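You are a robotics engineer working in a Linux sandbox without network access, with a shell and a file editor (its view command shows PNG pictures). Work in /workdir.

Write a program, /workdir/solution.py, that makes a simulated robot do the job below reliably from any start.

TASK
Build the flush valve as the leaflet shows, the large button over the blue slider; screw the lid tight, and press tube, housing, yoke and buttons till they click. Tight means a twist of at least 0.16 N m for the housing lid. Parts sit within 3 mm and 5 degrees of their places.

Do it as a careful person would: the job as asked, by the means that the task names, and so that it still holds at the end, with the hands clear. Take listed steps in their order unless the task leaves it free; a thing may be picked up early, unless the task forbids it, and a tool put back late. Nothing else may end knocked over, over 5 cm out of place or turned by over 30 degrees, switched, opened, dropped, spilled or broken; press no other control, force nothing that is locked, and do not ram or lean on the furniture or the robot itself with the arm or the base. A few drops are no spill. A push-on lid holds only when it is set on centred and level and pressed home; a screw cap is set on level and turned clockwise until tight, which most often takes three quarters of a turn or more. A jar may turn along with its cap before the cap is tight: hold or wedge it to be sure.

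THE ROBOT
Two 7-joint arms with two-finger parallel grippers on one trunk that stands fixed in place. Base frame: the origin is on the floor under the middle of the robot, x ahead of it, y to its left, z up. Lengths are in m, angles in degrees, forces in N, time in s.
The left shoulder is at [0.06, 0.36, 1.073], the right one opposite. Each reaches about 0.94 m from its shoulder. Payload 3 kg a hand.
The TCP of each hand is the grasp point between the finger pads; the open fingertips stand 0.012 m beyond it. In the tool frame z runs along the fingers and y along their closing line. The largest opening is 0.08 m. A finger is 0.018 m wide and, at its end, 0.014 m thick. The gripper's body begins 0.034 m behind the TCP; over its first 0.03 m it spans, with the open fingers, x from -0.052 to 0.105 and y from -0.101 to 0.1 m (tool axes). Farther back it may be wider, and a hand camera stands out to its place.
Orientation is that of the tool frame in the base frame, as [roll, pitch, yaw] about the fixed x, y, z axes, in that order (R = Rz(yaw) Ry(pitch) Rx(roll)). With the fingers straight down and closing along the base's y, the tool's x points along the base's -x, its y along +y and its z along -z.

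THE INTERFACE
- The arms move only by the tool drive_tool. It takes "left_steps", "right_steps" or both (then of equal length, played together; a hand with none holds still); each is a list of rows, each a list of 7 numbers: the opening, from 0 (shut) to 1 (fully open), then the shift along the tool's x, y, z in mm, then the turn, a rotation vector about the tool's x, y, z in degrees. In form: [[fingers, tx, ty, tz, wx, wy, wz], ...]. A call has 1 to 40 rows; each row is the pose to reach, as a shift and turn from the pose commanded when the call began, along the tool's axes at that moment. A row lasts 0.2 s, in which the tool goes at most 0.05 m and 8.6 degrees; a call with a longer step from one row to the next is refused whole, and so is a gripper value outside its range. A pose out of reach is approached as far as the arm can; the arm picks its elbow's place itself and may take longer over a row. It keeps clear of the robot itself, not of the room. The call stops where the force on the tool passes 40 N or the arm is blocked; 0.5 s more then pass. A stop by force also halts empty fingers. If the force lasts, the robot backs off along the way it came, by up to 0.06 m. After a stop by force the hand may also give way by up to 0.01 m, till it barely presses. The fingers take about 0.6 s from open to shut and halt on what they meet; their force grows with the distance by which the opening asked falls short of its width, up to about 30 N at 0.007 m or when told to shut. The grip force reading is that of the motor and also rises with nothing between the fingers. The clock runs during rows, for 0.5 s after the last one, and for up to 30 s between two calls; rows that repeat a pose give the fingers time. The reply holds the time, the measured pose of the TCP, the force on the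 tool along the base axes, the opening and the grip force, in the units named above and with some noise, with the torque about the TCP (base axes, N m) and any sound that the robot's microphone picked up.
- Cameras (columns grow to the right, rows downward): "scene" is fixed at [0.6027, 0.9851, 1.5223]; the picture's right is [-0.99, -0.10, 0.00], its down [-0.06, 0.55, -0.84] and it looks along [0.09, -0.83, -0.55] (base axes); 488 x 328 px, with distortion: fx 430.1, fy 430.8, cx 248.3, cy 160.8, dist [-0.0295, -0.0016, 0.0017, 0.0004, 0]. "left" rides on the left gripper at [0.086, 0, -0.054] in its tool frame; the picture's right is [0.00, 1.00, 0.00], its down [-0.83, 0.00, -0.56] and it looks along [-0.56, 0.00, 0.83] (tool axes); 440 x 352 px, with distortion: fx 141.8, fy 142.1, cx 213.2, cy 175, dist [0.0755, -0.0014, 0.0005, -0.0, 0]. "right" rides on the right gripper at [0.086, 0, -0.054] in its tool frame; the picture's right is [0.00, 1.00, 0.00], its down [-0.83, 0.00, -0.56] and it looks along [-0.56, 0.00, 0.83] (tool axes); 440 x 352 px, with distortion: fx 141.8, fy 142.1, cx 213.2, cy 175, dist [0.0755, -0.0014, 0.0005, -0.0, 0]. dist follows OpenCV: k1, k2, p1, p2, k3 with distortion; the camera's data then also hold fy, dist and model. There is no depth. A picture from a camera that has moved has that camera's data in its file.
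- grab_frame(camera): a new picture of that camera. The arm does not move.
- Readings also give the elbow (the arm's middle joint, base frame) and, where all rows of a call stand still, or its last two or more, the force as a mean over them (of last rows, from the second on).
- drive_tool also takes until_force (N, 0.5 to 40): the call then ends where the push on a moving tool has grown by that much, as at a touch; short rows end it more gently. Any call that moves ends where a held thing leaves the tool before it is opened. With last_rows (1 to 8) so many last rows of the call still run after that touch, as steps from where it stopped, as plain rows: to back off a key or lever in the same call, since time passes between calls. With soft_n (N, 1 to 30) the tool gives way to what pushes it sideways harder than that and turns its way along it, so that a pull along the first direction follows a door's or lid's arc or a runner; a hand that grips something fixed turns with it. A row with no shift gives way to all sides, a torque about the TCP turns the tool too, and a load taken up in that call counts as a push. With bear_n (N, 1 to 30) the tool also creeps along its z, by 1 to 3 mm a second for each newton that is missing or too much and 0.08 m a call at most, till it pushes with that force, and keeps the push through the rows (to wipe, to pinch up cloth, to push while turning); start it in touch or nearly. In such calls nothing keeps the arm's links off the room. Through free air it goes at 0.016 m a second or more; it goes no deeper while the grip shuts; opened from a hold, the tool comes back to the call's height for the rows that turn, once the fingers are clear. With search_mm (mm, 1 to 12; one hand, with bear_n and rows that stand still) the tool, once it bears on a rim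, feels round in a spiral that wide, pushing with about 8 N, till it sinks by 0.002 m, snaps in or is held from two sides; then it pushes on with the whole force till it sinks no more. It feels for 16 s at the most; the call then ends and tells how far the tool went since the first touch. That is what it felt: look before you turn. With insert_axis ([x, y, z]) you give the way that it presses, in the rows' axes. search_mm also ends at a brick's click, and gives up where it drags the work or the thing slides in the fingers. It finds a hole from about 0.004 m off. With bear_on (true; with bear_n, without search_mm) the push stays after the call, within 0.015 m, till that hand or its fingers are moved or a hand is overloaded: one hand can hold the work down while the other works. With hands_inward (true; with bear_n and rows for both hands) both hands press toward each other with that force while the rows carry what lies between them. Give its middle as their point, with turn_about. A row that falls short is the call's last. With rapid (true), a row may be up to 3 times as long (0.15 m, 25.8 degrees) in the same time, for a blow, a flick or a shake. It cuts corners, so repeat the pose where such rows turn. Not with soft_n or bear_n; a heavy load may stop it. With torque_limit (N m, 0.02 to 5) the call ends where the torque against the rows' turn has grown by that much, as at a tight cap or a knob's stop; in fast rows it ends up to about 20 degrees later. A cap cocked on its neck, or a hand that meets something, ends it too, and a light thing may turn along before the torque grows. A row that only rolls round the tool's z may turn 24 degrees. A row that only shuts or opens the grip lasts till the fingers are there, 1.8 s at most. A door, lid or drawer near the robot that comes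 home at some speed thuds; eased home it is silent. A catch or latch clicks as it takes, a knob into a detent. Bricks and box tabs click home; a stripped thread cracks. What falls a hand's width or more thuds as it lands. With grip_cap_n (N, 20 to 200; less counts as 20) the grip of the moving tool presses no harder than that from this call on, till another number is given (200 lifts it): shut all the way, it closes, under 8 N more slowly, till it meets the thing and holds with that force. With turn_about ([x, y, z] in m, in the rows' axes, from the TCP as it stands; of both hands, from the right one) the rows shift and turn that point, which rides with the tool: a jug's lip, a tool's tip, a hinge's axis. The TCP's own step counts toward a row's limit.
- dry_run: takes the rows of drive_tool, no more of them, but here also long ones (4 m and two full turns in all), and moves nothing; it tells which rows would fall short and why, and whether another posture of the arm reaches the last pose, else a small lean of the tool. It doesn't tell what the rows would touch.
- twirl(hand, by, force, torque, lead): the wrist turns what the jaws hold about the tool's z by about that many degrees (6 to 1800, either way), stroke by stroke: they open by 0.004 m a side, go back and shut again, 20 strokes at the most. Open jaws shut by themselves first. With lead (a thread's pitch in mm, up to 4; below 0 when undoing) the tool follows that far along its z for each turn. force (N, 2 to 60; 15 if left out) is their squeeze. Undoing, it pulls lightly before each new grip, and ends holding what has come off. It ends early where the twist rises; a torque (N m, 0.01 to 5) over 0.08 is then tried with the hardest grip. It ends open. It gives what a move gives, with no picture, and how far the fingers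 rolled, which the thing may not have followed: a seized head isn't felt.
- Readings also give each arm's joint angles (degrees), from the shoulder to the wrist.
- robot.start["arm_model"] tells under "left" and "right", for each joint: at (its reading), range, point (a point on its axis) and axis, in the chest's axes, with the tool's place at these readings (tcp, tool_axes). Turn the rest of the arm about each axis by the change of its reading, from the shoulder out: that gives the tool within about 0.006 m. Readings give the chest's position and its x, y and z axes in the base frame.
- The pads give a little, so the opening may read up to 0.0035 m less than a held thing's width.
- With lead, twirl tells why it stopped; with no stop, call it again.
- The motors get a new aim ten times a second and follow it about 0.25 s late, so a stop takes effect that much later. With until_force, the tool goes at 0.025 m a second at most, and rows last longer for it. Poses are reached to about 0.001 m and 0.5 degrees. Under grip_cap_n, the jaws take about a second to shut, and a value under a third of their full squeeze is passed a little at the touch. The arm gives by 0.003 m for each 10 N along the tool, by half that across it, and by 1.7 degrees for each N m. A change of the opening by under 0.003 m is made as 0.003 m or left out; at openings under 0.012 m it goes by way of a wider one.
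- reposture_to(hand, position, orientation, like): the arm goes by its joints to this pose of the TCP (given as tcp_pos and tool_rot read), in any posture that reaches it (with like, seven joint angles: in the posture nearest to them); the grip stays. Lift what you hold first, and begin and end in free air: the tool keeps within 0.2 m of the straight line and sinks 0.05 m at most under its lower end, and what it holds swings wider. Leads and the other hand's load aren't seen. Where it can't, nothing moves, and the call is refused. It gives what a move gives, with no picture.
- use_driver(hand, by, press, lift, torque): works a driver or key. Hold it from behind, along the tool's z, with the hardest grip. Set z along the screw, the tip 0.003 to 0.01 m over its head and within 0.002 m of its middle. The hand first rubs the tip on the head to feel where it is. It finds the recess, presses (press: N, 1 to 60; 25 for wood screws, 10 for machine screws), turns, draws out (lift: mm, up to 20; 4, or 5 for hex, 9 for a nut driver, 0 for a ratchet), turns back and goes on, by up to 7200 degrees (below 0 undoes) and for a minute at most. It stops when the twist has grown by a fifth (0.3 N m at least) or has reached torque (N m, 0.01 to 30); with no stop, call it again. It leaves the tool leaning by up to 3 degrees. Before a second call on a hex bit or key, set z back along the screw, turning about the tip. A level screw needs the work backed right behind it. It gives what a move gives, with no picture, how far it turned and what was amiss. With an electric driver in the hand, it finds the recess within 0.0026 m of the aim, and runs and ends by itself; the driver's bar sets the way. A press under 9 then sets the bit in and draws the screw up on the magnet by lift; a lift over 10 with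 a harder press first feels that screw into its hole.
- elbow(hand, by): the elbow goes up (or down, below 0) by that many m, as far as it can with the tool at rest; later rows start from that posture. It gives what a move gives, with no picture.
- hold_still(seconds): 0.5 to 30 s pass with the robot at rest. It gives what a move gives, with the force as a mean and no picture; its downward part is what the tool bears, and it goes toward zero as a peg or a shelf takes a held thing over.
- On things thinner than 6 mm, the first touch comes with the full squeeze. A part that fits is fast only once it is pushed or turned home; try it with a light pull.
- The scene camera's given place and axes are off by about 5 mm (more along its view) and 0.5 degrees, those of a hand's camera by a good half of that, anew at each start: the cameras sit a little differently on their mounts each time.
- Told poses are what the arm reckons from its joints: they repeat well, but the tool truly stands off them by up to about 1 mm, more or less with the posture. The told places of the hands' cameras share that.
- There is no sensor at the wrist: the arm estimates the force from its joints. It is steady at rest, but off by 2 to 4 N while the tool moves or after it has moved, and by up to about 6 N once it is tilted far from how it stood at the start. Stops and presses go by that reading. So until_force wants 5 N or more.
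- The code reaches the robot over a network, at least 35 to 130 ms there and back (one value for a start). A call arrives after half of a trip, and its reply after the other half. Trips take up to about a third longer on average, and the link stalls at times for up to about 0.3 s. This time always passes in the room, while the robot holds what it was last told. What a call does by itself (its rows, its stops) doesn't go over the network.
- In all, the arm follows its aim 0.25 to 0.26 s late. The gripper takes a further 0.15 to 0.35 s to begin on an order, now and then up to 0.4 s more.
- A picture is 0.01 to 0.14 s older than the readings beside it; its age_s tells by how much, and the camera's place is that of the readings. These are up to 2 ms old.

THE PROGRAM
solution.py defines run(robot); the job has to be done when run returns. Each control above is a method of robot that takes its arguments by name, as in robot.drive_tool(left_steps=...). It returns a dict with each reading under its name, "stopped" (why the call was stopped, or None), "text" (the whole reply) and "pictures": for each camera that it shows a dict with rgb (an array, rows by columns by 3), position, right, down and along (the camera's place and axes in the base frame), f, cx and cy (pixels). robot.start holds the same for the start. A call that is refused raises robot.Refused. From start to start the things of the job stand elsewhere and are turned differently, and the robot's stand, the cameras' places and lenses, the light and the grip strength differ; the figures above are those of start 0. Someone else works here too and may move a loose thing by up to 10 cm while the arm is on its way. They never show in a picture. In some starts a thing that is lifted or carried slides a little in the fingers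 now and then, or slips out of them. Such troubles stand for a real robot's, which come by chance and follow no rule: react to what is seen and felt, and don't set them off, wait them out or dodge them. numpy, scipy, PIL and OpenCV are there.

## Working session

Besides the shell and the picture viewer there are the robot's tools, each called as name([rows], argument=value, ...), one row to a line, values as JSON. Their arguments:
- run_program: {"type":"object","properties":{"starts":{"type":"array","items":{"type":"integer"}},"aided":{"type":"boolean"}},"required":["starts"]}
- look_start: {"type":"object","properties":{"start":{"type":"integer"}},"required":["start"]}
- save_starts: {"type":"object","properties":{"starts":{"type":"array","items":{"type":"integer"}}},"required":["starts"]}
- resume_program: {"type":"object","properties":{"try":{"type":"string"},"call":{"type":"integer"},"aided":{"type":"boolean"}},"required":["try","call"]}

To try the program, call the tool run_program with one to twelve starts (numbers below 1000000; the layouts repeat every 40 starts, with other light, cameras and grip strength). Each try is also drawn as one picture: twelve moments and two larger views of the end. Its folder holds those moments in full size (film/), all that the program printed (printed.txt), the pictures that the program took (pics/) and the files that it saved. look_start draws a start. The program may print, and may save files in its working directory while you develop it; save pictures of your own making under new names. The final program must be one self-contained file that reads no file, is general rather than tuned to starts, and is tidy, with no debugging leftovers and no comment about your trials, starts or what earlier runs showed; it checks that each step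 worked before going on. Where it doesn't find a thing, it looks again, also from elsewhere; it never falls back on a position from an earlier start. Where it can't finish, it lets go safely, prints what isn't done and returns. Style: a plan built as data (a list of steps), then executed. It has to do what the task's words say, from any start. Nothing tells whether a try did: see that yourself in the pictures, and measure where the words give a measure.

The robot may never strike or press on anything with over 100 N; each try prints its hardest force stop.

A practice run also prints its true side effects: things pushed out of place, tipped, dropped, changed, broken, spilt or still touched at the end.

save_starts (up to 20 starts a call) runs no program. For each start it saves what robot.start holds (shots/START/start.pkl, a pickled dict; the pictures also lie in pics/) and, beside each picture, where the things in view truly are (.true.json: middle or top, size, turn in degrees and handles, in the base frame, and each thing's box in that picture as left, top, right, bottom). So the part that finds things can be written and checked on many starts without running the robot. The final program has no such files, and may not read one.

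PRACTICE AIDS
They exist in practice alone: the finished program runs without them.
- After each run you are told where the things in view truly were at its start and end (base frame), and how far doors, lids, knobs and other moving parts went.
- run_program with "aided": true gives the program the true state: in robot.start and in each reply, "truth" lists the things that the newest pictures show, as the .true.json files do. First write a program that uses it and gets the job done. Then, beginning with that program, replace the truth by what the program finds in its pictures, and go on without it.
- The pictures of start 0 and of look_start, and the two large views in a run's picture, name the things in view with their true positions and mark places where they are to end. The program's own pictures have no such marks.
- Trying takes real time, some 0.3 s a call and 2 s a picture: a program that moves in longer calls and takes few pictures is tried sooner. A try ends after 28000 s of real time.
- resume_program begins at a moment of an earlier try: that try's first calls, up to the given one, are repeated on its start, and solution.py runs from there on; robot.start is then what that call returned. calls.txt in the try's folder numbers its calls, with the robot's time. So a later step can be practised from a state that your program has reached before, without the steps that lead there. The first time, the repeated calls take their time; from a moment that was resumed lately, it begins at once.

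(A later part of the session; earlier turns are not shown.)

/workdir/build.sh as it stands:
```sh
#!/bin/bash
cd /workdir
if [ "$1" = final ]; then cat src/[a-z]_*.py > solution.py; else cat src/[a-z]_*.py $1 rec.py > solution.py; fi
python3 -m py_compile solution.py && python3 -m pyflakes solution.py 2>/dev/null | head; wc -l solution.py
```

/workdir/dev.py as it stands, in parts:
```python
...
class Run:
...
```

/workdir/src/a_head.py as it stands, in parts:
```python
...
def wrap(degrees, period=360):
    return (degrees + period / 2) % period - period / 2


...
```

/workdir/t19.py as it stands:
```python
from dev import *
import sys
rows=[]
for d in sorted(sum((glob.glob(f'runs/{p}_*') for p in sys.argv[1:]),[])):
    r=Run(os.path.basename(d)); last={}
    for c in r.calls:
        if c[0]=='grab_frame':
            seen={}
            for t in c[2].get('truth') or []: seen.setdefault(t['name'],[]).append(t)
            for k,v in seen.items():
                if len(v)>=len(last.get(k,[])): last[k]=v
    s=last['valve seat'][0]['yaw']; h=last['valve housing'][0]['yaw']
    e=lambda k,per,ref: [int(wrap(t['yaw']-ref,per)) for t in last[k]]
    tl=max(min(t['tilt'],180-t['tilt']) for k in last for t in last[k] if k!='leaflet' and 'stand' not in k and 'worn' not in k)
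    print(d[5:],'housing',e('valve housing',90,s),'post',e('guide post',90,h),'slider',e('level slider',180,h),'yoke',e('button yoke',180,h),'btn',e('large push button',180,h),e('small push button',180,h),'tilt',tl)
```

View /workdir/tmp/ends.png

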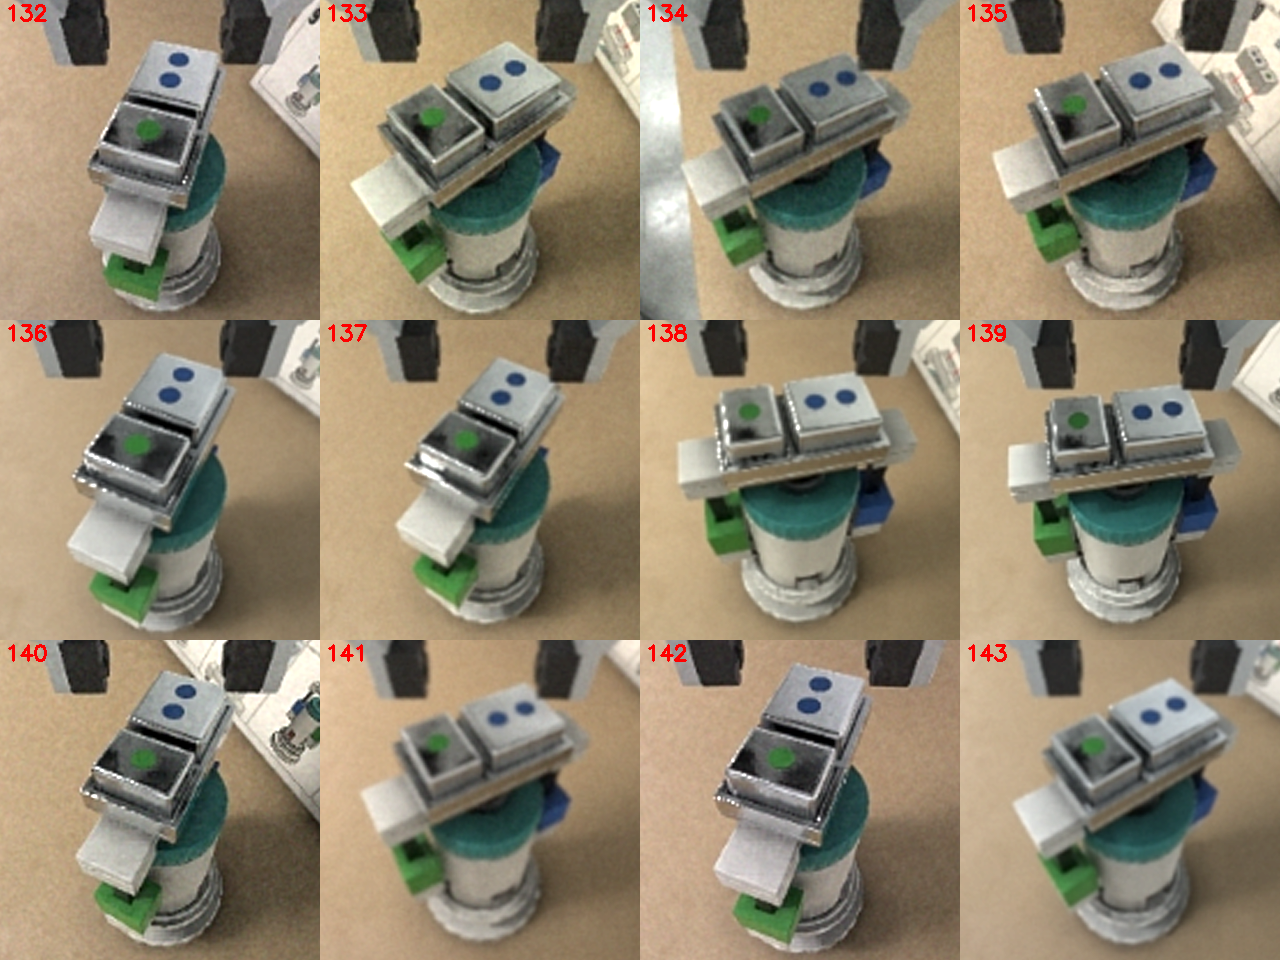

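```bash
cd /workdir; cat dev.py | head -120; cat rec.py; ls exp; cat exp/resume.py; cat runs/039_start140/calls.txt | wc -l; sed -n 1,30p runs/039_start140/calls.txt
```

```text
import glob, json, pickle, os
from PIL import Image
for _f in sorted(glob.glob('/workdir/src/[a-z]_*.py')):
    exec(compile(open(_f).read(),_f,'exec'))
from tools import tile, L, virt, project
def rpy(r): return Rotation.from_euler("xyz",r,degrees=True).as_matrix()
def overlay(view,bodies,c,half,n=480,gain=1.3,others=(),reach=1.5,raw=None):
    s=6; im=cv2.resize(np.clip(view.rgb*gain,0,255).astype(np.uint8),None,fx=s,fy=s,interpolation=cv2.INTER_CUBIC)
    scene=[i for b in bodies for i in b.scene()]+list(others)
    for b in bodies:
        for solids,pose in b.scene():
            e=visible_edges(view,solids,pose,scene+[view.hand])
            if e is None or not len(e[0]): continue
            off,clear=seek_edges(view,e[0],e[1],e[2],reach)
            for u,nn,o,cl,ch in zip(view.project(e[0]),e[1],off,clear,e[2]):
                col=(255,0,0) if cl<0.2 else (0,255,0) if ch.any() else (0,200,255)
                q=lambda u:(int((u[0]+.5)*s*4-2),int((u[1]+.5)*s*4-2))
                if cl>=0.2: cv2.line(im,q(u),q(u+nn*o),(255,0,255),1,cv2.LINE_AA,2)
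                cv2.circle(im,q(u),4,col,-1,cv2.LINE_AA,2)
    P=view.pose
    return virt(dict(rgb=im,position=P[:3,3],right=P[:3,0],down=P[:3,1],along=P[:3,2],dist=view.dist,f=view.focus[0]*s,fy=view.focus[1]*s,cx=(view.middle[0]+.5)*s-.5,cy=(view.middle[1]+.5)*s-.5),c,half,n)
class Run:
    def __init__(s,name):
        s.dir=f'/workdir/runs/{name}'; s.rec=L(s.dir+'/rec.pkl'); s.fits=s.rec['fits']; s.calls=s.rec['calls']
    def view(s,call,side,cam,tool=None,width=None,load=()):
        files=sorted((f for f in glob.glob(s.dir+'/pics/*.png') if '/000_' not in f),key=lambda f:int(os.path.basename(f).split('_')[0]))
        f=files[[i+1 for i,c in enumerate(s.calls) if c[0]=='grab_frame'].index(call)]
        pic=json.load(open(f[:-3]+'json')); pic['rgb']=np.array(Image.open(f).convert('RGB'))
        assert np.linalg.norm(np.array(pic['position'])-apply(tool,np.array([.086,0,-.054])))<0.012,(f,call)
        v=View(pic,cam,tool,width,load); v.call=call; return v
    def camera(s,side):
        st=s.rec['start']; c=Camera(json.load(open(s.dir+f'/pics/000_{side}.json')),frame(st[side+'_tcp_pos'],rpy(st[side+'_tool_rot']))); c.side=side; return c
    def views(s,i,cams=None):
        cams={} if cams is None else cams; out=[]
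        for (call,tool,width),side,err,table,cert in s.fits[i]['views']:
            if side not in cams:
                c=cams[side]=s.camera(side); c.tables=[table]
                if np.linalg.norm(err[:3,3])>0.05: c.mount,c.certainty=err.copy(),cert.copy()
            out.append(s.view(call,side,cams[side],tool,width))
        return out
    def bodies(s,i,after=False): return [Body(dict(p),(s.fits[i]['after'][k][0] if after else P).copy()) for k,(p,P,_,_) in enumerate(s.fits[i]['gauges'])]
    def others(s,i): return [(SHAPES[k],P) for k,P in s.fits[i]['others']]
    def truth(s,i,name): return s.fits[i]['truth'].get(name)


# ================= development recorder (never part of the final program)
import pickle as _pk, traceback as _tb, time as _time
_LOG = open("trace.txt", "w"); _REC = {"calls": [], "fits": []}; _N = [0]; _TRUTH = {}; _LAST = {}; _JOB = []
def _log(*a): print(*a, file=_LOG, flush=True)
_NAMES={'valve seat':'seat','valve seal':'seal','ring float':'float','guide post':'post','level slider':'slider','lift tube':'tube','valve housing':'housing','housing lid':'lid','button yoke':'yoke','large push button':'large button','small push button':'small button','post stand':'stand'}
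def _r(v, k=1): return np.round(np.asarray(v, float), k).tolist()
def _tname(n): return "slider" if "slider" in n else kind_of(n)
def _centre(n, P): return apply(P, Z * SHAPES[kind_of(n)][-1].z[1] / 2)
def _err(n, P):
    ts = _TRUTH.get(_tname(n))
    if not ts: return ""
    c = _centre(n, P); t = min(ts, key=lambda t: np.linalg.norm(c - t["centre"]))
    return f"err{_r((c - t['centre']) * 1000)} yaw{wrap(yaw_of(P) - t['yaw']):.0f} tilt{t['tilt']}"
def _watch():
    if not _JOB: return
    known = [(n, b.place(n)) for b in _JOB[0].bench.bodies + [h.carried() for h in _JOB[0].hands if h.load] for n in b.parts]
    for k, ts in _TRUTH.items():
        for t in ts:
            ds = [np.linalg.norm(_centre(n, P) - t["centre"]) for n, P in known if _tname(n) == k]
            key = (k, tuple(np.round(t["centre"], 2)))
            if ds and min(ds) > 0.008 and key not in _LAST: _LAST[key] = 1; _log(f"!!TRUTH #{_N[0]} {k} is {min(ds)*1000:.0f} mm off, at {t['centre']} yaw {t['yaw']} tilt {t['tilt']}")
class _Robot:
    def __init__(s, robot):
        s.r = robot; s.start = robot.start; s.Refused = robot.Refused
        _REC["start"] = {k: v for k, v in robot.start.items() if k != "pictures"}
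    def __getattr__(s, name):
        def call(**kw):
            _N[0] += 1
            rep = getattr(s.r, name)(**kw)
            _REC["calls"].append((name, kw, {k: v for k, v in rep.items() if k != "pictures"}))
            if name == "grab_frame":
                _TRUTH.clear()
                for t in rep.get("truth") or []: _TRUTH.setdefault(_NAMES.get(t["name"]), []).append(t)
                for p in rep["pictures"].values(): p["call"] = _N[0]
                _watch()
            elif name != "dry_run":
                h = kw.get("hand") or ("left" if "left_steps" in kw else "right"); rows = kw.get(h + "_steps", [[0]])
                heard = [l for l in rep["text"].split("\n") if l.startswith("heard") or "went since" in l]
                o = {k: v for k, v in kw.items() if not k.endswith("_steps") and k != "insert_axis"}; q = rep[h+'_joint angles']
                st = (rep['stopped'] or '').replace("stopped in row", "S").replace("(right hand): ", "").replace("the force on the tool changed by as much as", "touch")[:60]
                _log(f"   #{_N[0]} t{rep['clock']:.0f} {h[0]} n{len(rows)} {o or ''} p{_r(rep[h+'_tcp_pos'],4)} F{rep[h+'_wrist_force']} Tz{rep[h+'_wrist_torque'][2]} w{rep[h+'_grip_width']} q{q[1]:.0f},{q[2]:.0f},{q[4]:.0f},{q[5]:.0f},{q[6]:.0f} {heard or ''} {st}")
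            return rep
        return call
_view_init = View.__init__
def _vi(self, picture, camera, tool, width, load=()):
    _view_init(self, picture, camera, tool, width, load); self.meta = (picture["call"], tool, width)
View.__init__ = _vi
_fit = fit
def _tell(views, g, b, k, extra=""):
    names = list(g.body.parts); n = names[-1]; P = g.body.place(n); d = inverse(b) @ g.body.pose
    _log(f"  fit{k} v{views[-1].meta[0]}x{len(views)} {names[0]}{'..' + n if len(names) > 1 else ''} at{_r(P[:3,3],4)} {yaw_of(P):.1f} t{tilt_of(P):.0f} moved{_r((g.body.pose - b)[:3,3]*1000)}{_r(turn_of(d))} sc{g.score:.2f} {_err(n, P)} {extra}")
def fit(views, gauges, others=(), **kw):
    before = [g.body.pose.copy() for g in gauges]
    rec = dict(views=[(v.meta, v.camera.side, v.camera.mount.copy(), v.camera.table, v.camera.certainty) for v in views], kw=kw,
               gauges=[(dict(g.body.parts), g.body.pose.copy(), g.slack, g.pivot.copy()) for g in gauges],
               others=[([k for k, s in SHAPES.items() if s is so][0], p) for so, p in others], truth={k: list(v) for k, v in _TRUTH.items()})
    _fit(views, gauges, others, **kw)
    rec["after"] = [(g.body.pose.copy(), g.score) for g in gauges]; _REC["fits"].append(rec)
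    for g, b in zip(gauges, before) if not _QUIET else (): _tell(views, g, b, len(_REC["fits"]) - 1)
    if kw.get("calibrate"): c = views[-1].camera; e = inverse(c.mount0) @ c.mount; _log("  cam", _r(e[:3, 3] * 1000), _r(turn_of(e), 2))
_QUIET = []
_best = Bench.best_fit
def _bf(self, views, gauges, **kw):
    if len(gauges) < 2: return _best(self, views, gauges, **kw)
    _QUIET.append(1); n = len(_REC["fits"]); before = [g.body.pose.copy() for g in gauges]
    try: g = _best(self, views, gauges, **kw)
    finally: _QUIET.pop()
    k = [id(x) for x in gauges].index(id(g))
    if not (len(gauges) % 8 == 0 and "reaches" in kw and len(views) > 3): _tell(views, g, before[k], n + k, f"best{k} of{[int(100*x.score) for x in gauges]}")
    return g
Bench.best_fit = _bf
def _wrap(name):
    f = getattr(Job, name)
    def g(self, *a, **k):
        d = [x.part if isinstance(x, Fitting) else x if isinstance(x, str) else f"{x.hand.side} cost {x.cost:.1f} lean {tilt_of(self.bench.pose_of(a[0]) @ inverse(x.hold) @ spin(Y,180)):.0f}" if isinstance(x, Move) else "" for x in a]
        _log(f"{name.upper()} {' '.join(d)} cpu{_time.process_time():.0f}")
        try: return f(self, *a, **k)
        except Mishap as e:
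            if not getattr(e, "told", 0): _log("!!MISHAP", e); e.told = 1
            raise
    setattr(Job, name, g)
for _n in [n for n in "survey slide_valve inspect make_room tighten screw_down twist_home take set_down insert verify face_yoke relocate seek tip clear_round settle finish press".split() if hasattr(Job, n)]: _wrap(_n)
_dc = divider_contrast
def divider_contrast(views, pose):
    c = _dc(views, pose); _log(f"  divider {c:.2f} {_err('yoke', pose)}"); return c
_hand_init = Hand.__init__
def _hi(self, robot, side): _hand_init(self, robot, side); self.camera.side = side; self.camera.mount0 = self.camera.mount.copy()
Hand.__init__ = _hi
_job_init = Job.__init__
def _ji(self, robot): _job_init(self, robot); _JOB.append(self)
Job.__init__ = _ji
_run = run
def run(robot):
    try: _run(_Robot(robot))
    except Exception: _log("!!CRASH", _tb.format_exc()); print(_tb.format_exc()[-600:])
    finally: _pk.dump(_REC, open("rec.pkl", "wb"))
drop.py
resume.py
resume107.py
shift.py
slip.py
tip.py
tolid.py
torque.py


_plain_run = run
def run(robot):
    robot.start["pictures"] = {side: robot.grab_frame(camera=side)["pictures"][side] for side in ("left", "right")}
    _plain_run(robot)
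440
1 5.4 s drive_tool
2 9.9 s drive_tool
3 10.0 s grab_frame
4 12.0 s drive_tool
5 12.1 s grab_frame
6 14.1 s drive_tool
7 14.2 s grab_frame
8 16.2 s drive_tool
9 16.3 s grab_frame
10 21.8 s drive_tool
11 27.4 s drive_tool
12 27.5 s grab_frame
13 29.6 s drive_tool
14 29.8 s grab_frame
15 31.9 s drive_tool
16 31.9 s grab_frame
17 34.0 s drive_tool
18 34.1 s grab_frame
19 35.7 s elbow
20 38.9 s drive_tool
21 39.0 s grab_frame
22 41.1 s drive_tool
23 41.1 s grab_frame
24 43.2 s drive_tool
25 43.3 s grab_frame
26 45.3 s drive_tool
27 45.4 s grab_frame
28 71.7 s drive_tool
29 71.8 s grab_frame
30 74.0 s drive_tool
```

```bash
cd /workdir; ./build.sh
```

```text
1688 solution.py
```

run_program(starts=[140,142], aided=true)

```text
start 140: the program ran to its end; ended at 778 s after 404 calls; force stops 0; side effects: none; picture: runs/040_start140/film.png
truly, at the start (base frame, m): valve seat middle [0.713, -0.087, 0.761], turned -64.0 degrees; valve seal middle [0.621, 0.072, 0.748], turned -101.0 degrees; ring float middle [0.665, 0.164, 0.757], turned -110.0 degrees; guide post middle [0.89, -0.31, 0.788], turned -121.0 degrees; level slider middle [0.563, -0.207, 0.752], turned -66.0 degrees; guide post middle [0.862, -0.356, 0.788], turned -121.0 degrees; level slider middle [0.574, -0.332, 0.752], turned -79.0 degrees; lift tube middle [0.922, -0.257, 0.804], turned -121.0 degrees; valve housing middle [0.716, 0.065, 0.785], turned -103.0 degrees; housing lid middle [0.678, 0.243, 0.748], turned -94.0 degrees; button yoke middle [0.72, -0.428, 0.752], turned -97.0 degrees; large push button middle [0.712, -0.202, 0.749], turned -85.0 degrees; small push button middle [0.789, -0.289, 0.749], turned -119.0 degrees; valve leaflet middle [0.957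, 0.051, 0.873], turned -86.0 degrees
truly, at the end (base frame, m): valve seat middle [0.725, -0.081, 0.761], turned -137.0 degrees; valve seal middle [0.725, -0.082, 0.782], turned 165.0 degrees; ring float middle [0.725, -0.083, 0.813], turned 158.0 degrees; level slider middle [0.755, -0.054, 0.83], turned -138.0 degrees; guide post middle [0.695, -0.109, 0.844], turned -138.0 degrees; level slider middle [0.695, -0.108, 0.83], turned -139.0 degrees; valve housing middle [0.725, -0.081, 0.819], turned -138.0 degrees; housing lid middle [0.725, -0.081, 0.86], turned 173.0 degrees; button yoke middle [0.725, -0.081, 0.889], turned -138.0 degrees; large push button middle [0.734, -0.073, 0.902], turned -138.0 degrees; small push button middle [0.712, -0.093, 0.902], turned -139.0 degrees; worn cartridge middle [0.815, 0.92, 0.777], turned -110.0 degrees

start 142: the program ran to its end; ended at 897 s after 468 calls; force stops 0; side effects: none; picture: runs/040_start142/film.png
truly, at the start (base frame, m): valve seat middle [0.702, -0.046, 0.761], turned -65.0 degrees; valve seal middle [0.708, 0.123, 0.748], turned -51.0 degrees; ring float middle [0.612, 0.162, 0.757], turned -125.0 degrees; guide post middle [0.799, -0.356, 0.788], turned -73.0 degrees; level slider middle [0.73, -0.186, 0.752], turned -71.0 degrees; guide post middle [0.815, -0.408, 0.788], turned -73.0 degrees; level slider middle [0.628, -0.315, 0.752], turned -61.0 degrees; lift tube middle [0.781, -0.297, 0.804], turned -73.0 degrees; valve housing middle [0.828, 0.095, 0.785], turned -71.0 degrees; housing lid middle [0.746, 0.243, 0.748], turned -71.0 degrees; button yoke middle [0.663, -0.431, 0.752], turned -120.0 degrees; large push button middle [0.826, -0.213,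 0.749], turned -70.0 degrees; small push button middle [0.612, -0.262, 0.749], turned -111.0 degrees; post stand middle [0.798, -0.352, 0.754], turned -73.0 degrees
truly, at the end (base frame, m): valve seat middle [0.714, -0.041, 0.761], turned -135.0 degrees; valve seal middle [0.714, -0.041, 0.782], turned -142.0 degrees; level slider middle [0.743, -0.012, 0.83], turned -136.0 degrees; guide post middle [0.685, -0.069, 0.844], turned -45.0 degrees; level slider middle [0.685, -0.07, 0.83], turned -135.0 degrees; valve housing middle [0.714, -0.041, 0.819], turned -136.0 degrees; housing lid middle [0.714, -0.041, 0.86], turned -176.0 degrees; button yoke middle [0.714, -0.041, 0.889], turned -136.0 degrees; large push button middle [0.723, -0.032, 0.902], turned -135.0 degrees; small push button middle [0.701, -0.053, 0.902], turned -136.0 degrees; post stand middle [0.798, -0.352, 0.754], turned -73.0 degrees
install blue slider: the blue slider is not where it was
```

```bash
cd /workdir; python3 t19.py 02 03 040 2>&1 | tail -5; for p in $(ls runs | cut -d_ -f1 | sort -u); do ls runs/${p}_*/rec.pkl >/dev/null 2>&1 && echo -n "$p($(ls runs/${p}_*/rec.pkl | wc -l)) "; done; echo; grep -n "slider\|post" runs/040_start140/trace.txt | cut -c1-220 | tail -50
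```

```text
040_start140 housing [-1] post [0, 0] slider [0, -1] yoke [0] btn [0] [-1] tilt 0
040_start142 housing [-1] post [0, 1] slider [0, 1] yoke [0] btn [1] [0] tilt 0
019(1) 021(3) 022(8) 023(4) 024(3) 025(3) 026(4) 027(4) 028(12) 029(12) 031(4) 032(12) 033(4) 034(1) 035(1) 036(1) 037(4) 040(2) 
86:  fit46 v62x1 stand..post #2 at[0.8619, -0.3559, 0.748] -121.1 t0 moved[0.3, 0.2, 0.0][0.0, 0.0, 0.3] sc0.78 err[-0.1, 0.1, -0.1] yaw-0 tilt0 
88:  fit47 v64x1 stand..post #2 at[0.8617, -0.3559, 0.748] -121.4 t0 moved[0.0, -0.2, 0.0][0.0, 0.0, -0.3] sc0.74 err[-0.3, 0.1, -0.1] yaw-0 tilt0 
288:TAKE post #1 right cost 2.7 lean 16 cpu51
291:  fit182 v230x1 stand..post #2 at[0.8616, -0.3555, 0.748] -121.5 t0 moved[0.0, 0.3, 0.0][0.0, 0.0, -0.2] sc0.78 err[-0.4, 0.5, -0.1] yaw-1 tilt0 
293:  fit183 v232x1 stand..post #2 at[0.8617, -0.3559, 0.748] -121.4 t0 moved[0.0, -0.3, 0.0][0.0, 0.0, 0.1] sc0.70 err[-0.3, 0.1, -0.1] yaw-0 tilt0 
297:  fit184 v236x1 post #1 at[0.8896, -0.3099, 0.7477] -121.6 t0 moved[-0.1, 0.1, -0.3][-0.1, 0.0, 0.0] sc0.87 err[-0.3, 0.1, -0.4] yaw-1 tilt0 
299:INSERT post #1  cpu51
301:  fit185 v239x1 post #1 at[0.7538, -0.0538, 0.8458] -47.8 t0 moved[-0.0, 0.1, -0.1][-0.0, 0.0, 0.0] sc0.94 err[-0.1, 0.1, -0.3] yaw0 tilt0 best0 of[93, 91, 84, 82, 81, 82, 81, 83, 83, 83, 80]
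312:VERIFY post #1 cpu51
316:  fit197 v254x3 seat..post #1 at[0.7551, -0.054, 0.804] -48.4 t0 moved[0.2, -0.1, 0.0][0.0, 0.0, -0.4] sc0.76 err[0.1, -0.0, -0.1] yaw-0 tilt0 
318:  fit198 v254x3 post #1 at[0.7551, -0.0539, 0.8033] -45.8 t0 moved[0.0, 0.1, -0.7][-0.0, 0.1, 2.6] sc0.77 err[0.2, 0.0, -0.8] yaw2 tilt0 
320:TAKE post #2 right cost 1.5 lean 8 cpu52
322:  fit199 v256x1 stand..post #2 at[0.8615, -0.3563, 0.748] -119.7 t0 moved[-1.6, 0.5, 0.0][0.0, 0.0, 1.7] sc0.72 err[-0.5, -0.3, -0.1] yaw1 tilt0 
324:  fit200 v258x1 stand..post #2 at[0.8617, -0.3558, 0.748] -119.7 t0 moved[0.1, 0.4, 0.0][0.0, 0.0, 0.0] sc0.79 err[-0.3, 0.2, -0.1] yaw1 tilt0 
328:  fit201 v262x1 post #2 at[0.8612, -0.3558, 0.7477] -119.8 t0 moved[-0.1, -0.2, -0.3][0.0, -0.2, -0.0] sc0.86 err[-0.6, 0.2, -0.4] yaw1 tilt0 
330:INSERT post #2  cpu52
332:  fit202 v265x1 post #2 at[0.6934, -0.1084, 0.8446] -138.3 t0 moved[0.0, -0.0, -0.2][0.0, -0.0, -0.0] sc0.94 err[-0.5, 0.7, -0.5] yaw-0 tilt0 best0 of[93, 91, 83, 84, 84, 81, 81, 82, 81, 74, 74]
333:  fit213 v265x1 seat..post #1 at[0.7551, -0.0539, 0.804] -45.8 t0 moved[-0.1, 0.1, 0.0][0.0, 0.0, -0.0] sc0.76 err[0.1, 0.1, -0.1] yaw2 tilt0 
340:VERIFY post #2 cpu53
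344:  fit214 v277x3 seat..post #2 at[0.6941, -0.1083, 0.804] -138.3 t0 moved[-0.0, -0.1, 0.0][0.0, 0.0, 0.2] sc0.75 err[0.1, 0.7, -0.1] yaw1 tilt0 
345:  fit215 v277x3 seat..post #1 at[0.755, -0.0539, 0.804] -45.6 t0 moved[-0.0, 0.0, 0.0][0.0, 0.0, -0.0] sc0.75 err[-0.0, 0.1, -0.1] yaw2 tilt0 
346:  fit215 v277x3 post #2 at[0.6942, -0.1082, 0.8033] -141.1 t0 moved[0.1, 0.2, -0.7][0.0, 0.0, -2.8] sc0.90 err[0.1, 0.8, -0.8] yaw-2 tilt0 
348:TAKE blue slider right cost 1.2 lean 0 cpu54
350:  fit216 v279x1 blue slider at[0.5633, -0.2065, 0.74] -65.6 t0 moved[-0.3, 0.1, 0.0][0.0, 0.0, -0.1] sc0.94 err[0.3, 0.5, -0.2] yaw0 tilt0 best0 of[94, 37]
351:  fit218 v279x1 blue slider at[0.5633, -0.2065, 0.74] -65.5 t0 moved[0.0, 0.0, 0.0][0.0, 0.0, 0.1] sc0.93 err[0.3, 0.5, -0.2] yaw1 tilt0 
353:  fit219 v281x1 blue slider at[0.5636, -0.2073, 0.74] -64.1 t0 moved[0.3, -0.8, 0.0][0.0, 0.0, 1.3] sc0.84 err[0.6, -0.3, -0.2] yaw2 tilt0 best0 of[84, 37]
354:  fit221 v281x1 blue slider at[0.5635, -0.2074, 0.74] -67.4 t0 moved[-0.0, -0.1, 0.0][0.0, 0.0, -3.2] sc0.86 err[0.5, -0.4, -0.2] yaw-1 tilt0 
358:  fit222 v285x1 blue slider at[0.5631, -0.2071, 0.74] -67.1 t0 moved[-0.2, 0.4, 0.0][-0.0, -0.2, 0.0] sc0.71 err[0.0, -0.1, -0.2] yaw-0 tilt0 
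360:INSERT blue slider  cpu54
362:  fit223 v288x1 blue slider at[0.7551, -0.0537, 0.9008] -138.2 t1 moved[-0.4, -0.3, -0.0][-0.0, -0.8, -0.0] sc0.67 err[-0.8, 0.4, -0.4] yaw-0 tilt0 best0 of[66, 69, 40, 23, 39, 38]
363:  fit229 v288x1 seat..post #2 at[0.6941, -0.1077, 0.804] -141.5 t0 moved[0.0, 0.3, 0.0][0.0, 0.0, -0.3] sc0.78 err[0.1, 1.3, -0.1] yaw-2 tilt0 
370:VERIFY blue slider cpu55
374:  fit230 v300x3 seat..blue slider at[0.755, -0.0537, 0.8185] -138.3 t0 moved[0.1, 0.4, 0.0][0.0, 0.0, 0.1] sc0.71 err[-1.0, 0.3, 0.3] yaw-0 tilt0 
375:  fit231 v300x3 seat..post #2 at[0.6942, -0.1079, 0.804] -141.1 t0 moved[-0.0, -0.1, 0.0][0.0, 0.0, -0.1] sc0.73 err[0.2, 1.1, -0.1] yaw-2 tilt0 
376:  fit231 v300x3 blue slider at[0.7556, -0.0529, 0.8183] -137.5 t0 moved[0.6, 0.8, -0.2][-0.1, -0.3, 0.8] sc0.71 err[-0.3, 1.1, 0.1] yaw1 tilt0 
378:TAKE green slider right cost 1.2 lean 0 cpu56
380:  fit232 v302x1 green slider at[0.5744, -0.3321, 0.74] -78.7 t0 moved[0.1, -0.5, 0.0][0.0, 0.0, 0.1] sc0.95 err[0.4, -0.1, -0.2] yaw0 tilt0 best0 of[95, 38]
381:  fit234 v302x1 green slider at[0.5744, -0.3321, 0.74] -78.7 t0 moved[0.0, 0.0, 0.0][0.0, 0.0, 0.1] sc0.95 err[0.4, -0.1, -0.2] yaw0 tilt0 
383:  fit235 v304x1 green slider at[0.5743, -0.332, 0.74] -79.0 t0 moved[-0.2, 0.1, 0.0][0.0, 0.0, -0.3] sc0.97 err[0.3, -0.0, -0.2] yaw0 tilt0 best0 of[96, 32]
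384:  fit237 v304x1 green slider at[0.5743, -0.332, 0.74] -79.1 t0 moved[-0.0, 0.0, 0.0][0.0, 0.0, -0.1] sc0.97 err[0.3, -0.0, -0.2] yaw-0 tilt0 
388:  fit238 v308x1 green slider at[0.5741, -0.3322, 0.7396] -78.8 t1 moved[0.0, -0.1, -0.4][-0.0, -0.6, -0.0] sc0.89 err[0.0, -0.1, -0.6] yaw0 tilt0 
390:INSERT green slider  cpu56
392:  fit239 v311x1 green slider at[0.6941, -0.1077, 0.899] -138.2 t0 moved[0.2, 0.3, -0.1][0.0, -0.1, -0.0] sc0.90 err[0.1, 0.3, -1.2] yaw-0 tilt1 best0 of[90, 89, 32, 19, 29, 30]
393:  fit245 v311x1 seat..blue slider at[0.7556, -0.0527, 0.8185] -137.2 t0 moved[0.1, 0.1, 0.0][0.0, 0.0, 0.2] sc0.78 err[-0.4, 1.3, 0.3] yaw1 tilt0 
398:VERIFY green slider cpu56
402:  fit246 v321x3 seat..green slider at[0.6939, -0.1078, 0.8185] -138.6 t0 moved[-0.0, 0.1, 0.0][0.0, 0.0, -0.3] sc0.73 err[-0.1, 0.2, 0.3] yaw0 tilt0 
403:  fit247 v321x3 seat..blue slider at[0.7557, -0.053, 0.8185] -137.7 t0 moved[-0.0, -0.1, 0.0][0.0, 0.0, 0.1] sc0.72 err[-0.3, 1.0, 0.3] yaw0 tilt0 
404:  fit247 v321x3 green slider at[0.6939, -0.1075, 0.8175] -139.4 t0 moved[0.0, 0.3, -1.0][0.1, 0.2, -0.7] sc0.90 err[-0.1, 0.4, -0.7] yaw-0 tilt0 
430:  fit267 v341x1 seat..green slider at[0.6939, -0.1079, 0.8185] -139.1 t0 moved[-0.2, -0.2, 0.0][0.0, 0.0, 0.3] sc0.80 err[-0.1, 0.1, 0.3] yaw-0 tilt0 
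445:  fit269 v356x3 seat..green slider at[0.6937, -0.1084, 0.8185] -139.2 t0 moved[0.0, 0.0, 0.0][0.0, 0.0, -0.1] sc0.76 err[-0.3, 0.6, 0.3] yaw-1 tilt0 
```

```bash
cd /workdir; cat > t21.py <<'EOF'
from dev import *
import sys, itertools
for d in sorted(sum((glob.glob(f'runs/{p}_*') for p in sys.argv[1:]),[])):
    if not os.path.exists(d+'/rec.pkl'): continue
    r=Run(os.path.basename(d)); series={'sA':[],'sB':[],'pA':[],'pB':[]}; H=None
    for i,c in enumerate(r.calls):
        if c[0]!='grab_frame': continue
        tr=c[2].get('truth') or []
        hs=[t for t in tr if t['name']=='valve housing' and abs(t['centre'][2]-.819)<.003]
        if hs: H=hs[0]
        if not H or not hs: continue
        ax=np.array([np.cos(np.radians(H['yaw'])),np.sin(np.radians(H['yaw']))])
        for t in tr:
            off=(np.array(t['centre'])-H['centre'])
            if abs(np.hypot(*off[:2])-.0408)>.004: continue
            side='A' if off[:2]@ax>0 else 'B'
            if t['name']=='level slider' and abs(t['centre'][2]-.830)<.003: series['s'+side].append(round(wrap(t['yaw']-H['yaw'],180)))
            if t['name']=='guide post' and abs(t['centre'][2]-.844)<.003: series['p'+side].append(round(wrap(t['yaw']-H['yaw'],90)))
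    print(d[5:],*(f"{k}{[g for g,_ in itertools.groupby(v)]}".replace(' ','') for k,v in series.items()))
EOF
python3 t21.py 028 029 031 032 033 037 040
```

```text
028_start65 sA[0] sB[1,0] pA[0] pB[0]
028_start66 sA[0] sB[0] pA[0] pB[0]
028_start67 sA[0,-1] sB[0] pA[0,-1] pB[0,-1]
028_start68 sA[0] sB[0,1,0] pA[0,1,0] pB[0]
028_start69 sA[-1,0] sB[-1,0] pA[1,0,1] pB[0,-1,0]
028_start70 sA[-1,0,-1] sB[1,0] pA[1,0,-1] pB[0]
028_start71 sA[0] sB[0] pA[0] pB[0]
028_start72 sA[-1] sB[-1] pA[0] pB[0,-1,0,-1]
028_start73 sA[0,-1,0] sB[0] pA[0,-1] pB[0,-1]
028_start74 sA[0] sB[0] pA[0] pB[0]
028_start75 sA[0,-1,0] sB[0,-1,0] pA[1,0,-1,0] pB[0,-2,-1]
028_start76 sA[0] sB[0,1] pA[1,0,1] pB[-1,0,1]
029_start77 sA[0] sB[0,-1,0] pA[1,0] pB[0,1]
029_start78 sA[0] sB[0] pA[0,-1] pB[0]
029_start79 sA[0,-1,0] sB[0] pA[0,-1,0] pB[0,-1,0]
029_start84 sA[0,1] sB[0,1] pA[0,-1,0] pB[0,1]
029_start85 sA[-1,0] sB[-1,0] pA[0] pB[0]
029_start86 sA[0] sB[0] pA[0] pB[0]
029_start87 sA[0,1] sB[0] pA[0,1] pB[0]
029_start88 sA[0,-1,0] sB[0,1,0] pA[0,-1,0] pB[-1,0,1,0]
029_start89 sA[0] sB[1,0] pA[0] pB[0]
029_start90 sA[0] sB[0] pA[0] pB[0]
029_start91 sA[-1,0] sB[0,1] pA[0,-1,1] pB[0,1]
029_start92 sA[-1,0,-1] sB[-1] pA[0,-1,1,0] pB[0,-1,1,0]
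031_start93 sA[] sB[] pA[] pB[]
031_start94 sA[] sB[] pA[] pB[]
031_start95 sA[] sB[] pA[] pB[]
031_start96 sA[] sB[] pA[] pB[]
032_start100 sA[0] sB[0] pA[0] pB[0]
032_start101 sA[0] sB[0] pA[-1,0,-1] pB[0]
032_start102 sA[1,0] sB[0] pA[0,1,0] pB[1,0]
032_start103 sA[-1] sB[-1] pA[0,-1] pB[0]
032_start104 sA[-1,0,-1] sB[-1] pA[0,-1] pB[0,-1]
032_start105 sA[] sB[] pA[-1] pB[-1]
032_start106 sA[-2,-1] sB[-1,0] pA[0,1] pB[0,1]
032_start107 sA[] sB[] pA[] pB[]
032_start108 sA[0,-1] sB[0] pA[0] pB[0]
032_start97 sA[0] sB[0] pA[0] pB[1,0]
032_start98 sA[0,-1,0] sB[0,-1,0] pA[0,-1,0] pB[0,-1,0]
032_start99 sA[0] sB[0] pA[0] pB[0]
033_start105 sA[0] sB[0] pA[-1] pB[0,-2,-1]
033_start106 sA[-3] sB[0] pA[0] pB[0]
033_start107 sA[0] sB[0,-1] pA[0] pB[0]
033_start97 sA[1] sB[1] pA[1,0,1] pB[1]
037_start109 sA[-1] sB[0] pA[0,-1,0] pB[0]
037_start110 sA[-1] sB[-1] pA[-1] pB[0,-1]
037_start111 sA[0] sB[0] pA[0] pB[0]
037_start112 sA[0,-1,0] sB[-1,0] pA[0,-1,0,1] pB[0]
040_start140 sA[-1,0,-1] sB[0] pA[-1,0] pB[0]
040_start142 sA[1] sB[0] pA[1] pB[0]
```

```bash
cd /workdir; cat > t22.py <<'EOF'
from dev import *
import sys
d='runs/'+sys.argv[1]; lo,hi=int(sys.argv[2]),int(sys.argv[3])
calls=[l.split() for l in open(d+'/calls.txt')]
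grabs=[int(c[0]) for c in calls if c[-1]=='grab_frame']
files=sorted((f for f in glob.glob(d+'/pics/*.png') if '/000_' not in f),key=lambda f:int(os.path.basename(f).split('_')[0]))
print(len(grabs),len(files))
ims=[]
for n,f in zip(grabs,files):
    if lo<=n<=hi:
        im=np.array(Image.open(f).convert('RGB')); im=cv2.resize(im[40:260,90:340],None,fx=1,fy=1)
        cv2.putText(im,f"{n} {os.path.basename(f)[:4]}",(5,20),0,0.6,(255,0,0),2); ims.append(im)
while len(ims)%6: ims.append(ims[0]*0)
Image.fromarray(np.vstack([np.hstack(ims[i:i+6]) for i in range(0,len(ims),6)])).save('tmp/seq.png')
EOF
python3 t22.py 039_start140 265 385
```

```text
128 128
```

View /workdir/tmp/seq.png

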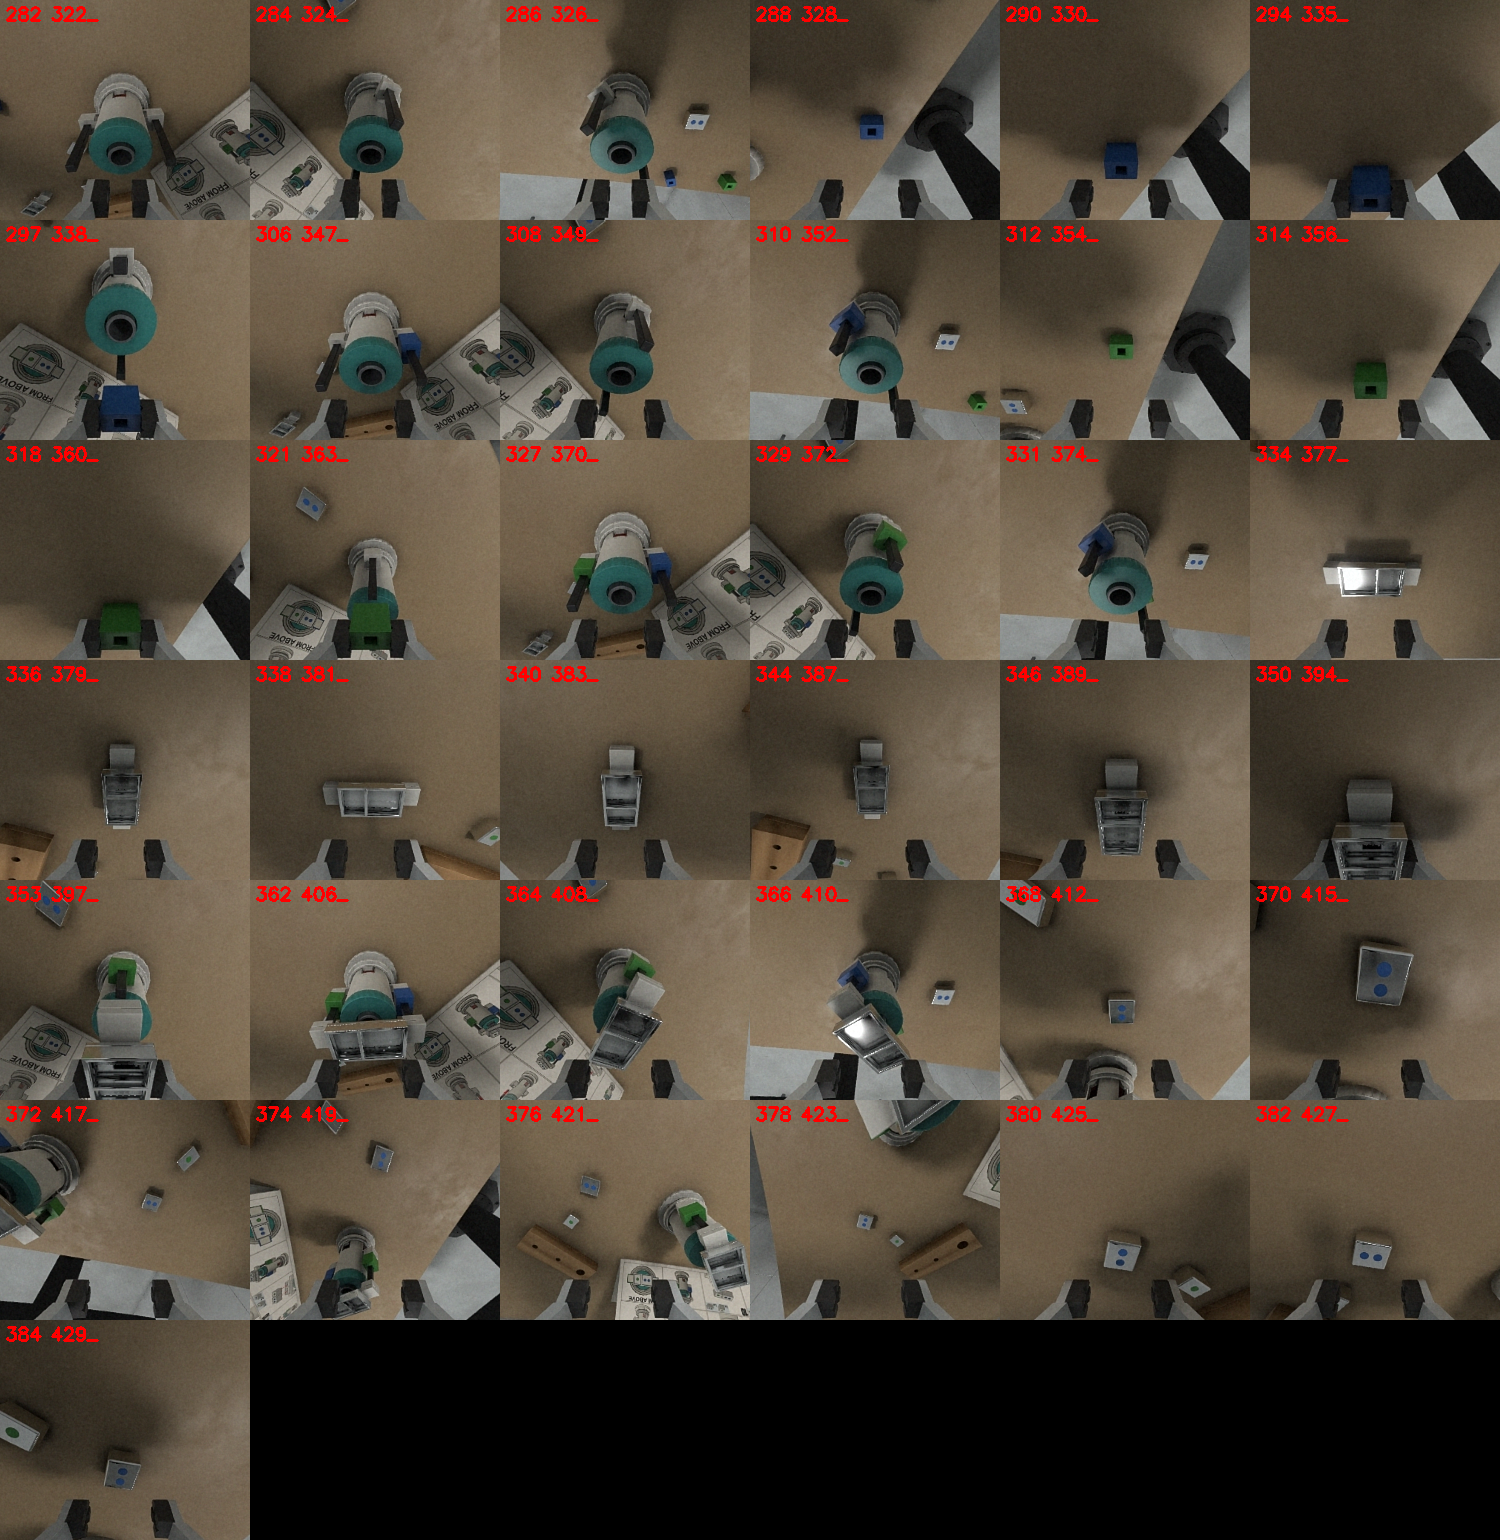

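```bash
cd /workdir; cat > solution.py <<'EOF'
def run(robot):
    for t in robot.grab_frame(camera="right").get("truth") or []:
        if t["name"] in ("valve housing", "guide post", "level slider"):
            print(t["name"], t["centre"], t["yaw"], t["tilt"])
EOF
sed -n 255,335p runs/039_start140/calls.txt | tr '\n' ';'
```

```text
255 521.3 s grab_frame;256 522.5 s drive_tool;257 525.0 s drive_tool;258 526.6 s drive_tool;259 526.6 s grab_frame;260 528.5 s drive_tool;261 532.9 s drive_tool;262 533.0 s grab_frame;263 535.0 s drive_tool;264 536.6 s drive_tool;265 538.3 s drive_tool;266 540.7 s drive_tool;267 542.0 s drive_tool;268 543.2 s drive_tool;269 544.4 s drive_tool;270 546.0 s drive_tool;271 547.6 s drive_tool;272 549.3 s drive_tool;273 550.7 s drive_tool;274 551.9 s drive_tool;275 553.1 s drive_tool;276 555.5 s drive_tool;277 556.5 s drive_tool;278 558.1 s drive_tool;279 560.0 s drive_tool;280 561.2 s drive_tool;281 565.8 s drive_tool;282 565.9 s grab_frame;283 568.1 s drive_tool;284 568.2 s grab_frame;285 570.4 s drive_tool;286 570.5 s grab_frame;287 576.1 s drive_tool;288 576.2 s grab_frame;289 578.5 s drive_tool;290 578.5 s grab_frame;291 579.8 s drive_tool;292 581.8 s drive_tool;293 583.0 s drive_tool;294 583.1 s grab_frame;295 584.9 s drive_tool;296 589.8 s drive_tool;297 589.9 s grab_frame;298 591.6 s drive_tool;299 593.3 s drive_tool;300 594.9 s drive_tool;301 596.5 s drive_tool;302 603.3 s drive_tool;303 604.8 s drive_tool;304 606.5 s drive_tool;305 611.1 s drive_tool;306 611.2 s grab_frame;307 613.4 s drive_tool;308 613.5 s grab_frame;309 615.7 s drive_tool;310 615.8 s grab_frame;311 621.7 s drive_tool;312 621.8 s grab_frame;313 624.0 s drive_tool;314 624.1 s grab_frame;315 625.4 s drive_tool;316 627.4 s drive_tool;317 628.6 s drive_tool;318 628.7 s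 grab_frame;319 630.6 s drive_tool;320 634.8 s drive_tool;321 634.9 s grab_frame;322 636.5 s drive_tool;323 643.5 s drive_tool;324 644.7 s drive_tool;325 646.3 s drive_tool;326 651.0 s drive_tool;327 651.1 s grab_frame;328 653.3 s drive_tool;329 653.4 s grab_frame;330 655.6 s drive_tool;331 655.8 s grab_frame;332 658.1 s elbow;333 662.6 s drive_tool;334 662.7 s grab_frame;335 664.7 s drive_tool;
```

resume_program(try="039_start140", call=282, aided=true)

```text
start 140: the program ran to its end; ended at 566 s after 1 calls; force stops 0; side effects: none; picture: runs/041_start140/film.png
truly, at the start (base frame, m): valve seat middle [0.713, -0.087, 0.761], turned -64.0 degrees; valve seal middle [0.621, 0.072, 0.748], turned -101.0 degrees; ring float middle [0.665, 0.164, 0.757], turned -110.0 degrees; guide post middle [0.89, -0.31, 0.788], turned -121.0 degrees; level slider middle [0.563, -0.207, 0.752], turned -66.0 degrees; guide post middle [0.862, -0.356, 0.788], turned -121.0 degrees; level slider middle [0.574, -0.332, 0.752], turned -79.0 degrees; lift tube middle [0.922, -0.257, 0.804], turned -121.0 degrees; valve housing middle [0.716, 0.065, 0.785], turned -103.0 degrees; housing lid middle [0.678, 0.243, 0.748], turned -94.0 degrees; button yoke middle [0.72, -0.428, 0.752], turned -97.0 degrees; large push button middle [0.712, -0.202, 0.749], turned -85.0 degrees; small push button middle [0.789, -0.289, 0.749], turned -119.0 degrees; valve leaflet middle [0.957, 0.051, 0.873], turned -86.0 degrees
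truly, at the end (base frame, m): valve seat middle [0.723, -0.076, 0.761], turned -137.0 degrees; valve seal middle [0.723, -0.075, 0.782], turned 166.0 degrees; ring float middle [0.724, -0.075, 0.813], turned 159.0 degrees; guide post middle [0.753, -0.048, 0.844], turned -47.0 degrees; level slider middle [0.563, -0.207, 0.752], turned -66.0 degrees; guide post middle [0.693, -0.104, 0.844], turned -137.0 degrees; level slider middle [0.574, -0.332, 0.752], turned -79.0 degrees; lift tube middle [0.723, -0.075, 0.826], turned 178.0 degrees; valve housing middle [0.723, -0.076, 0.819], turned -137.0 degrees; housing lid middle [0.723, -0.076, 0.86], turned 174.0 degrees; button yoke middle [0.72, -0.428, 0.752], turned -97.0 degrees; large push button middle [0.712, -0.202, 0.749], turned -85.0 degrees; small push button middle [0.789, -0.289, 0.749], turned -119.0 degrees; valve leaflet middle [0.957, 0.051, 0.873], turned -86.0 degrees; post stand middle [0.892, -0.307, 0.754], turned -121.0 degrees; worn cartridge middle [0.815, 0.92, 0.777], turned -110.0 degrees
guide post [0.753, -0.048, 0.844] -47.0 0
level slider [0.563, -0.207, 0.752] -66.0 0
guide post [0.693, -0.104, 0.844] -137.0 0
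level slider [0.574, -0.332, 0.752] -79.0 0
valve housing [0.723, -0.076, 0.819] -137.0 0
```

resume_program(try="039_start140", call=327, aided=true)

```text
start 140: the program ran to its end; ended at 651 s after 1 calls; force stops 0; side effects: none; picture: runs/042_start140/film.png
truly, at the start (base frame, m): valve seat middle [0.713, -0.087, 0.761], turned -64.0 degrees; valve seal middle [0.621, 0.072, 0.748], turned -101.0 degrees; ring float middle [0.665, 0.164, 0.757], turned -110.0 degrees; guide post middle [0.89, -0.31, 0.788], turned -121.0 degrees; level slider middle [0.563, -0.207, 0.752], turned -66.0 degrees; guide post middle [0.862, -0.356, 0.788], turned -121.0 degrees; level slider middle [0.574, -0.332, 0.752], turned -79.0 degrees; lift tube middle [0.922, -0.257, 0.804], turned -121.0 degrees; valve housing middle [0.716, 0.065, 0.785], turned -103.0 degrees; housing lid middle [0.678, 0.243, 0.748], turned -94.0 degrees; button yoke middle [0.72, -0.428, 0.752], turned -97.0 degrees; large push button middle [0.712, -0.202, 0.749], turned -85.0 degrees; small push button middle [0.789, -0.289, 0.749], turned -119.0 degrees; valve leaflet middle [0.957, 0.051, 0.873], turned -86.0 degrees
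truly, at the end (base frame, m): valve seat middle [0.723, -0.076, 0.761], turned -137.0 degrees; valve seal middle [0.723, -0.075, 0.782], turned 166.0 degrees; guide post middle [0.753, -0.048, 0.844], turned -46.0 degrees; level slider middle [0.754, -0.048, 0.83], turned -136.0 degrees; guide post middle [0.693, -0.104, 0.844], turned -140.0 degrees; level slider middle [0.693, -0.104, 0.83], turned -143.0 degrees; lift tube middle [0.723, -0.075, 0.826], turned 178.0 degrees; valve housing middle [0.723, -0.076, 0.819], turned -137.0 degrees; housing lid middle [0.723, -0.076, 0.86], turned 174.0 degrees; button yoke middle [0.72, -0.428, 0.752], turned -97.0 degrees; large push button middle [0.712, -0.202, 0.749], turned -85.0 degrees; small push button middle [0.789, -0.289, 0.749], turned -119.0 degrees; valve leaflet middle [0.957, 0.051, 0.873], turned -86.0 degrees; post stand middle [0.892, -0.307, 0.754], turned -121.0 degrees; worn cartridge middle [0.815, 0.92, 0.777], turned -110.0 degrees
guide post [0.753, -0.048, 0.844] -46.0 0
level slider [0.754, -0.048, 0.83] -136.0 0
guide post [0.693, -0.104, 0.844] -140.0 0
level slider [0.693, -0.104, 0.83] -143.0 0
valve housing [0.723, -0.076, 0.819] -137.0 0
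```

```bash
cd /workdir; cat > solution.py <<'EOF'
def run(robot):
    print(robot.start["text"][:900])
    for t in robot.grab_frame(camera="right").get("truth") or []:
        if t["name"] in ("valve housing", "guide post", "level slider"):
            print(t["name"], t["centre"], t["yaw"], t["tilt"])
EOF
```

```text
(no output)
```

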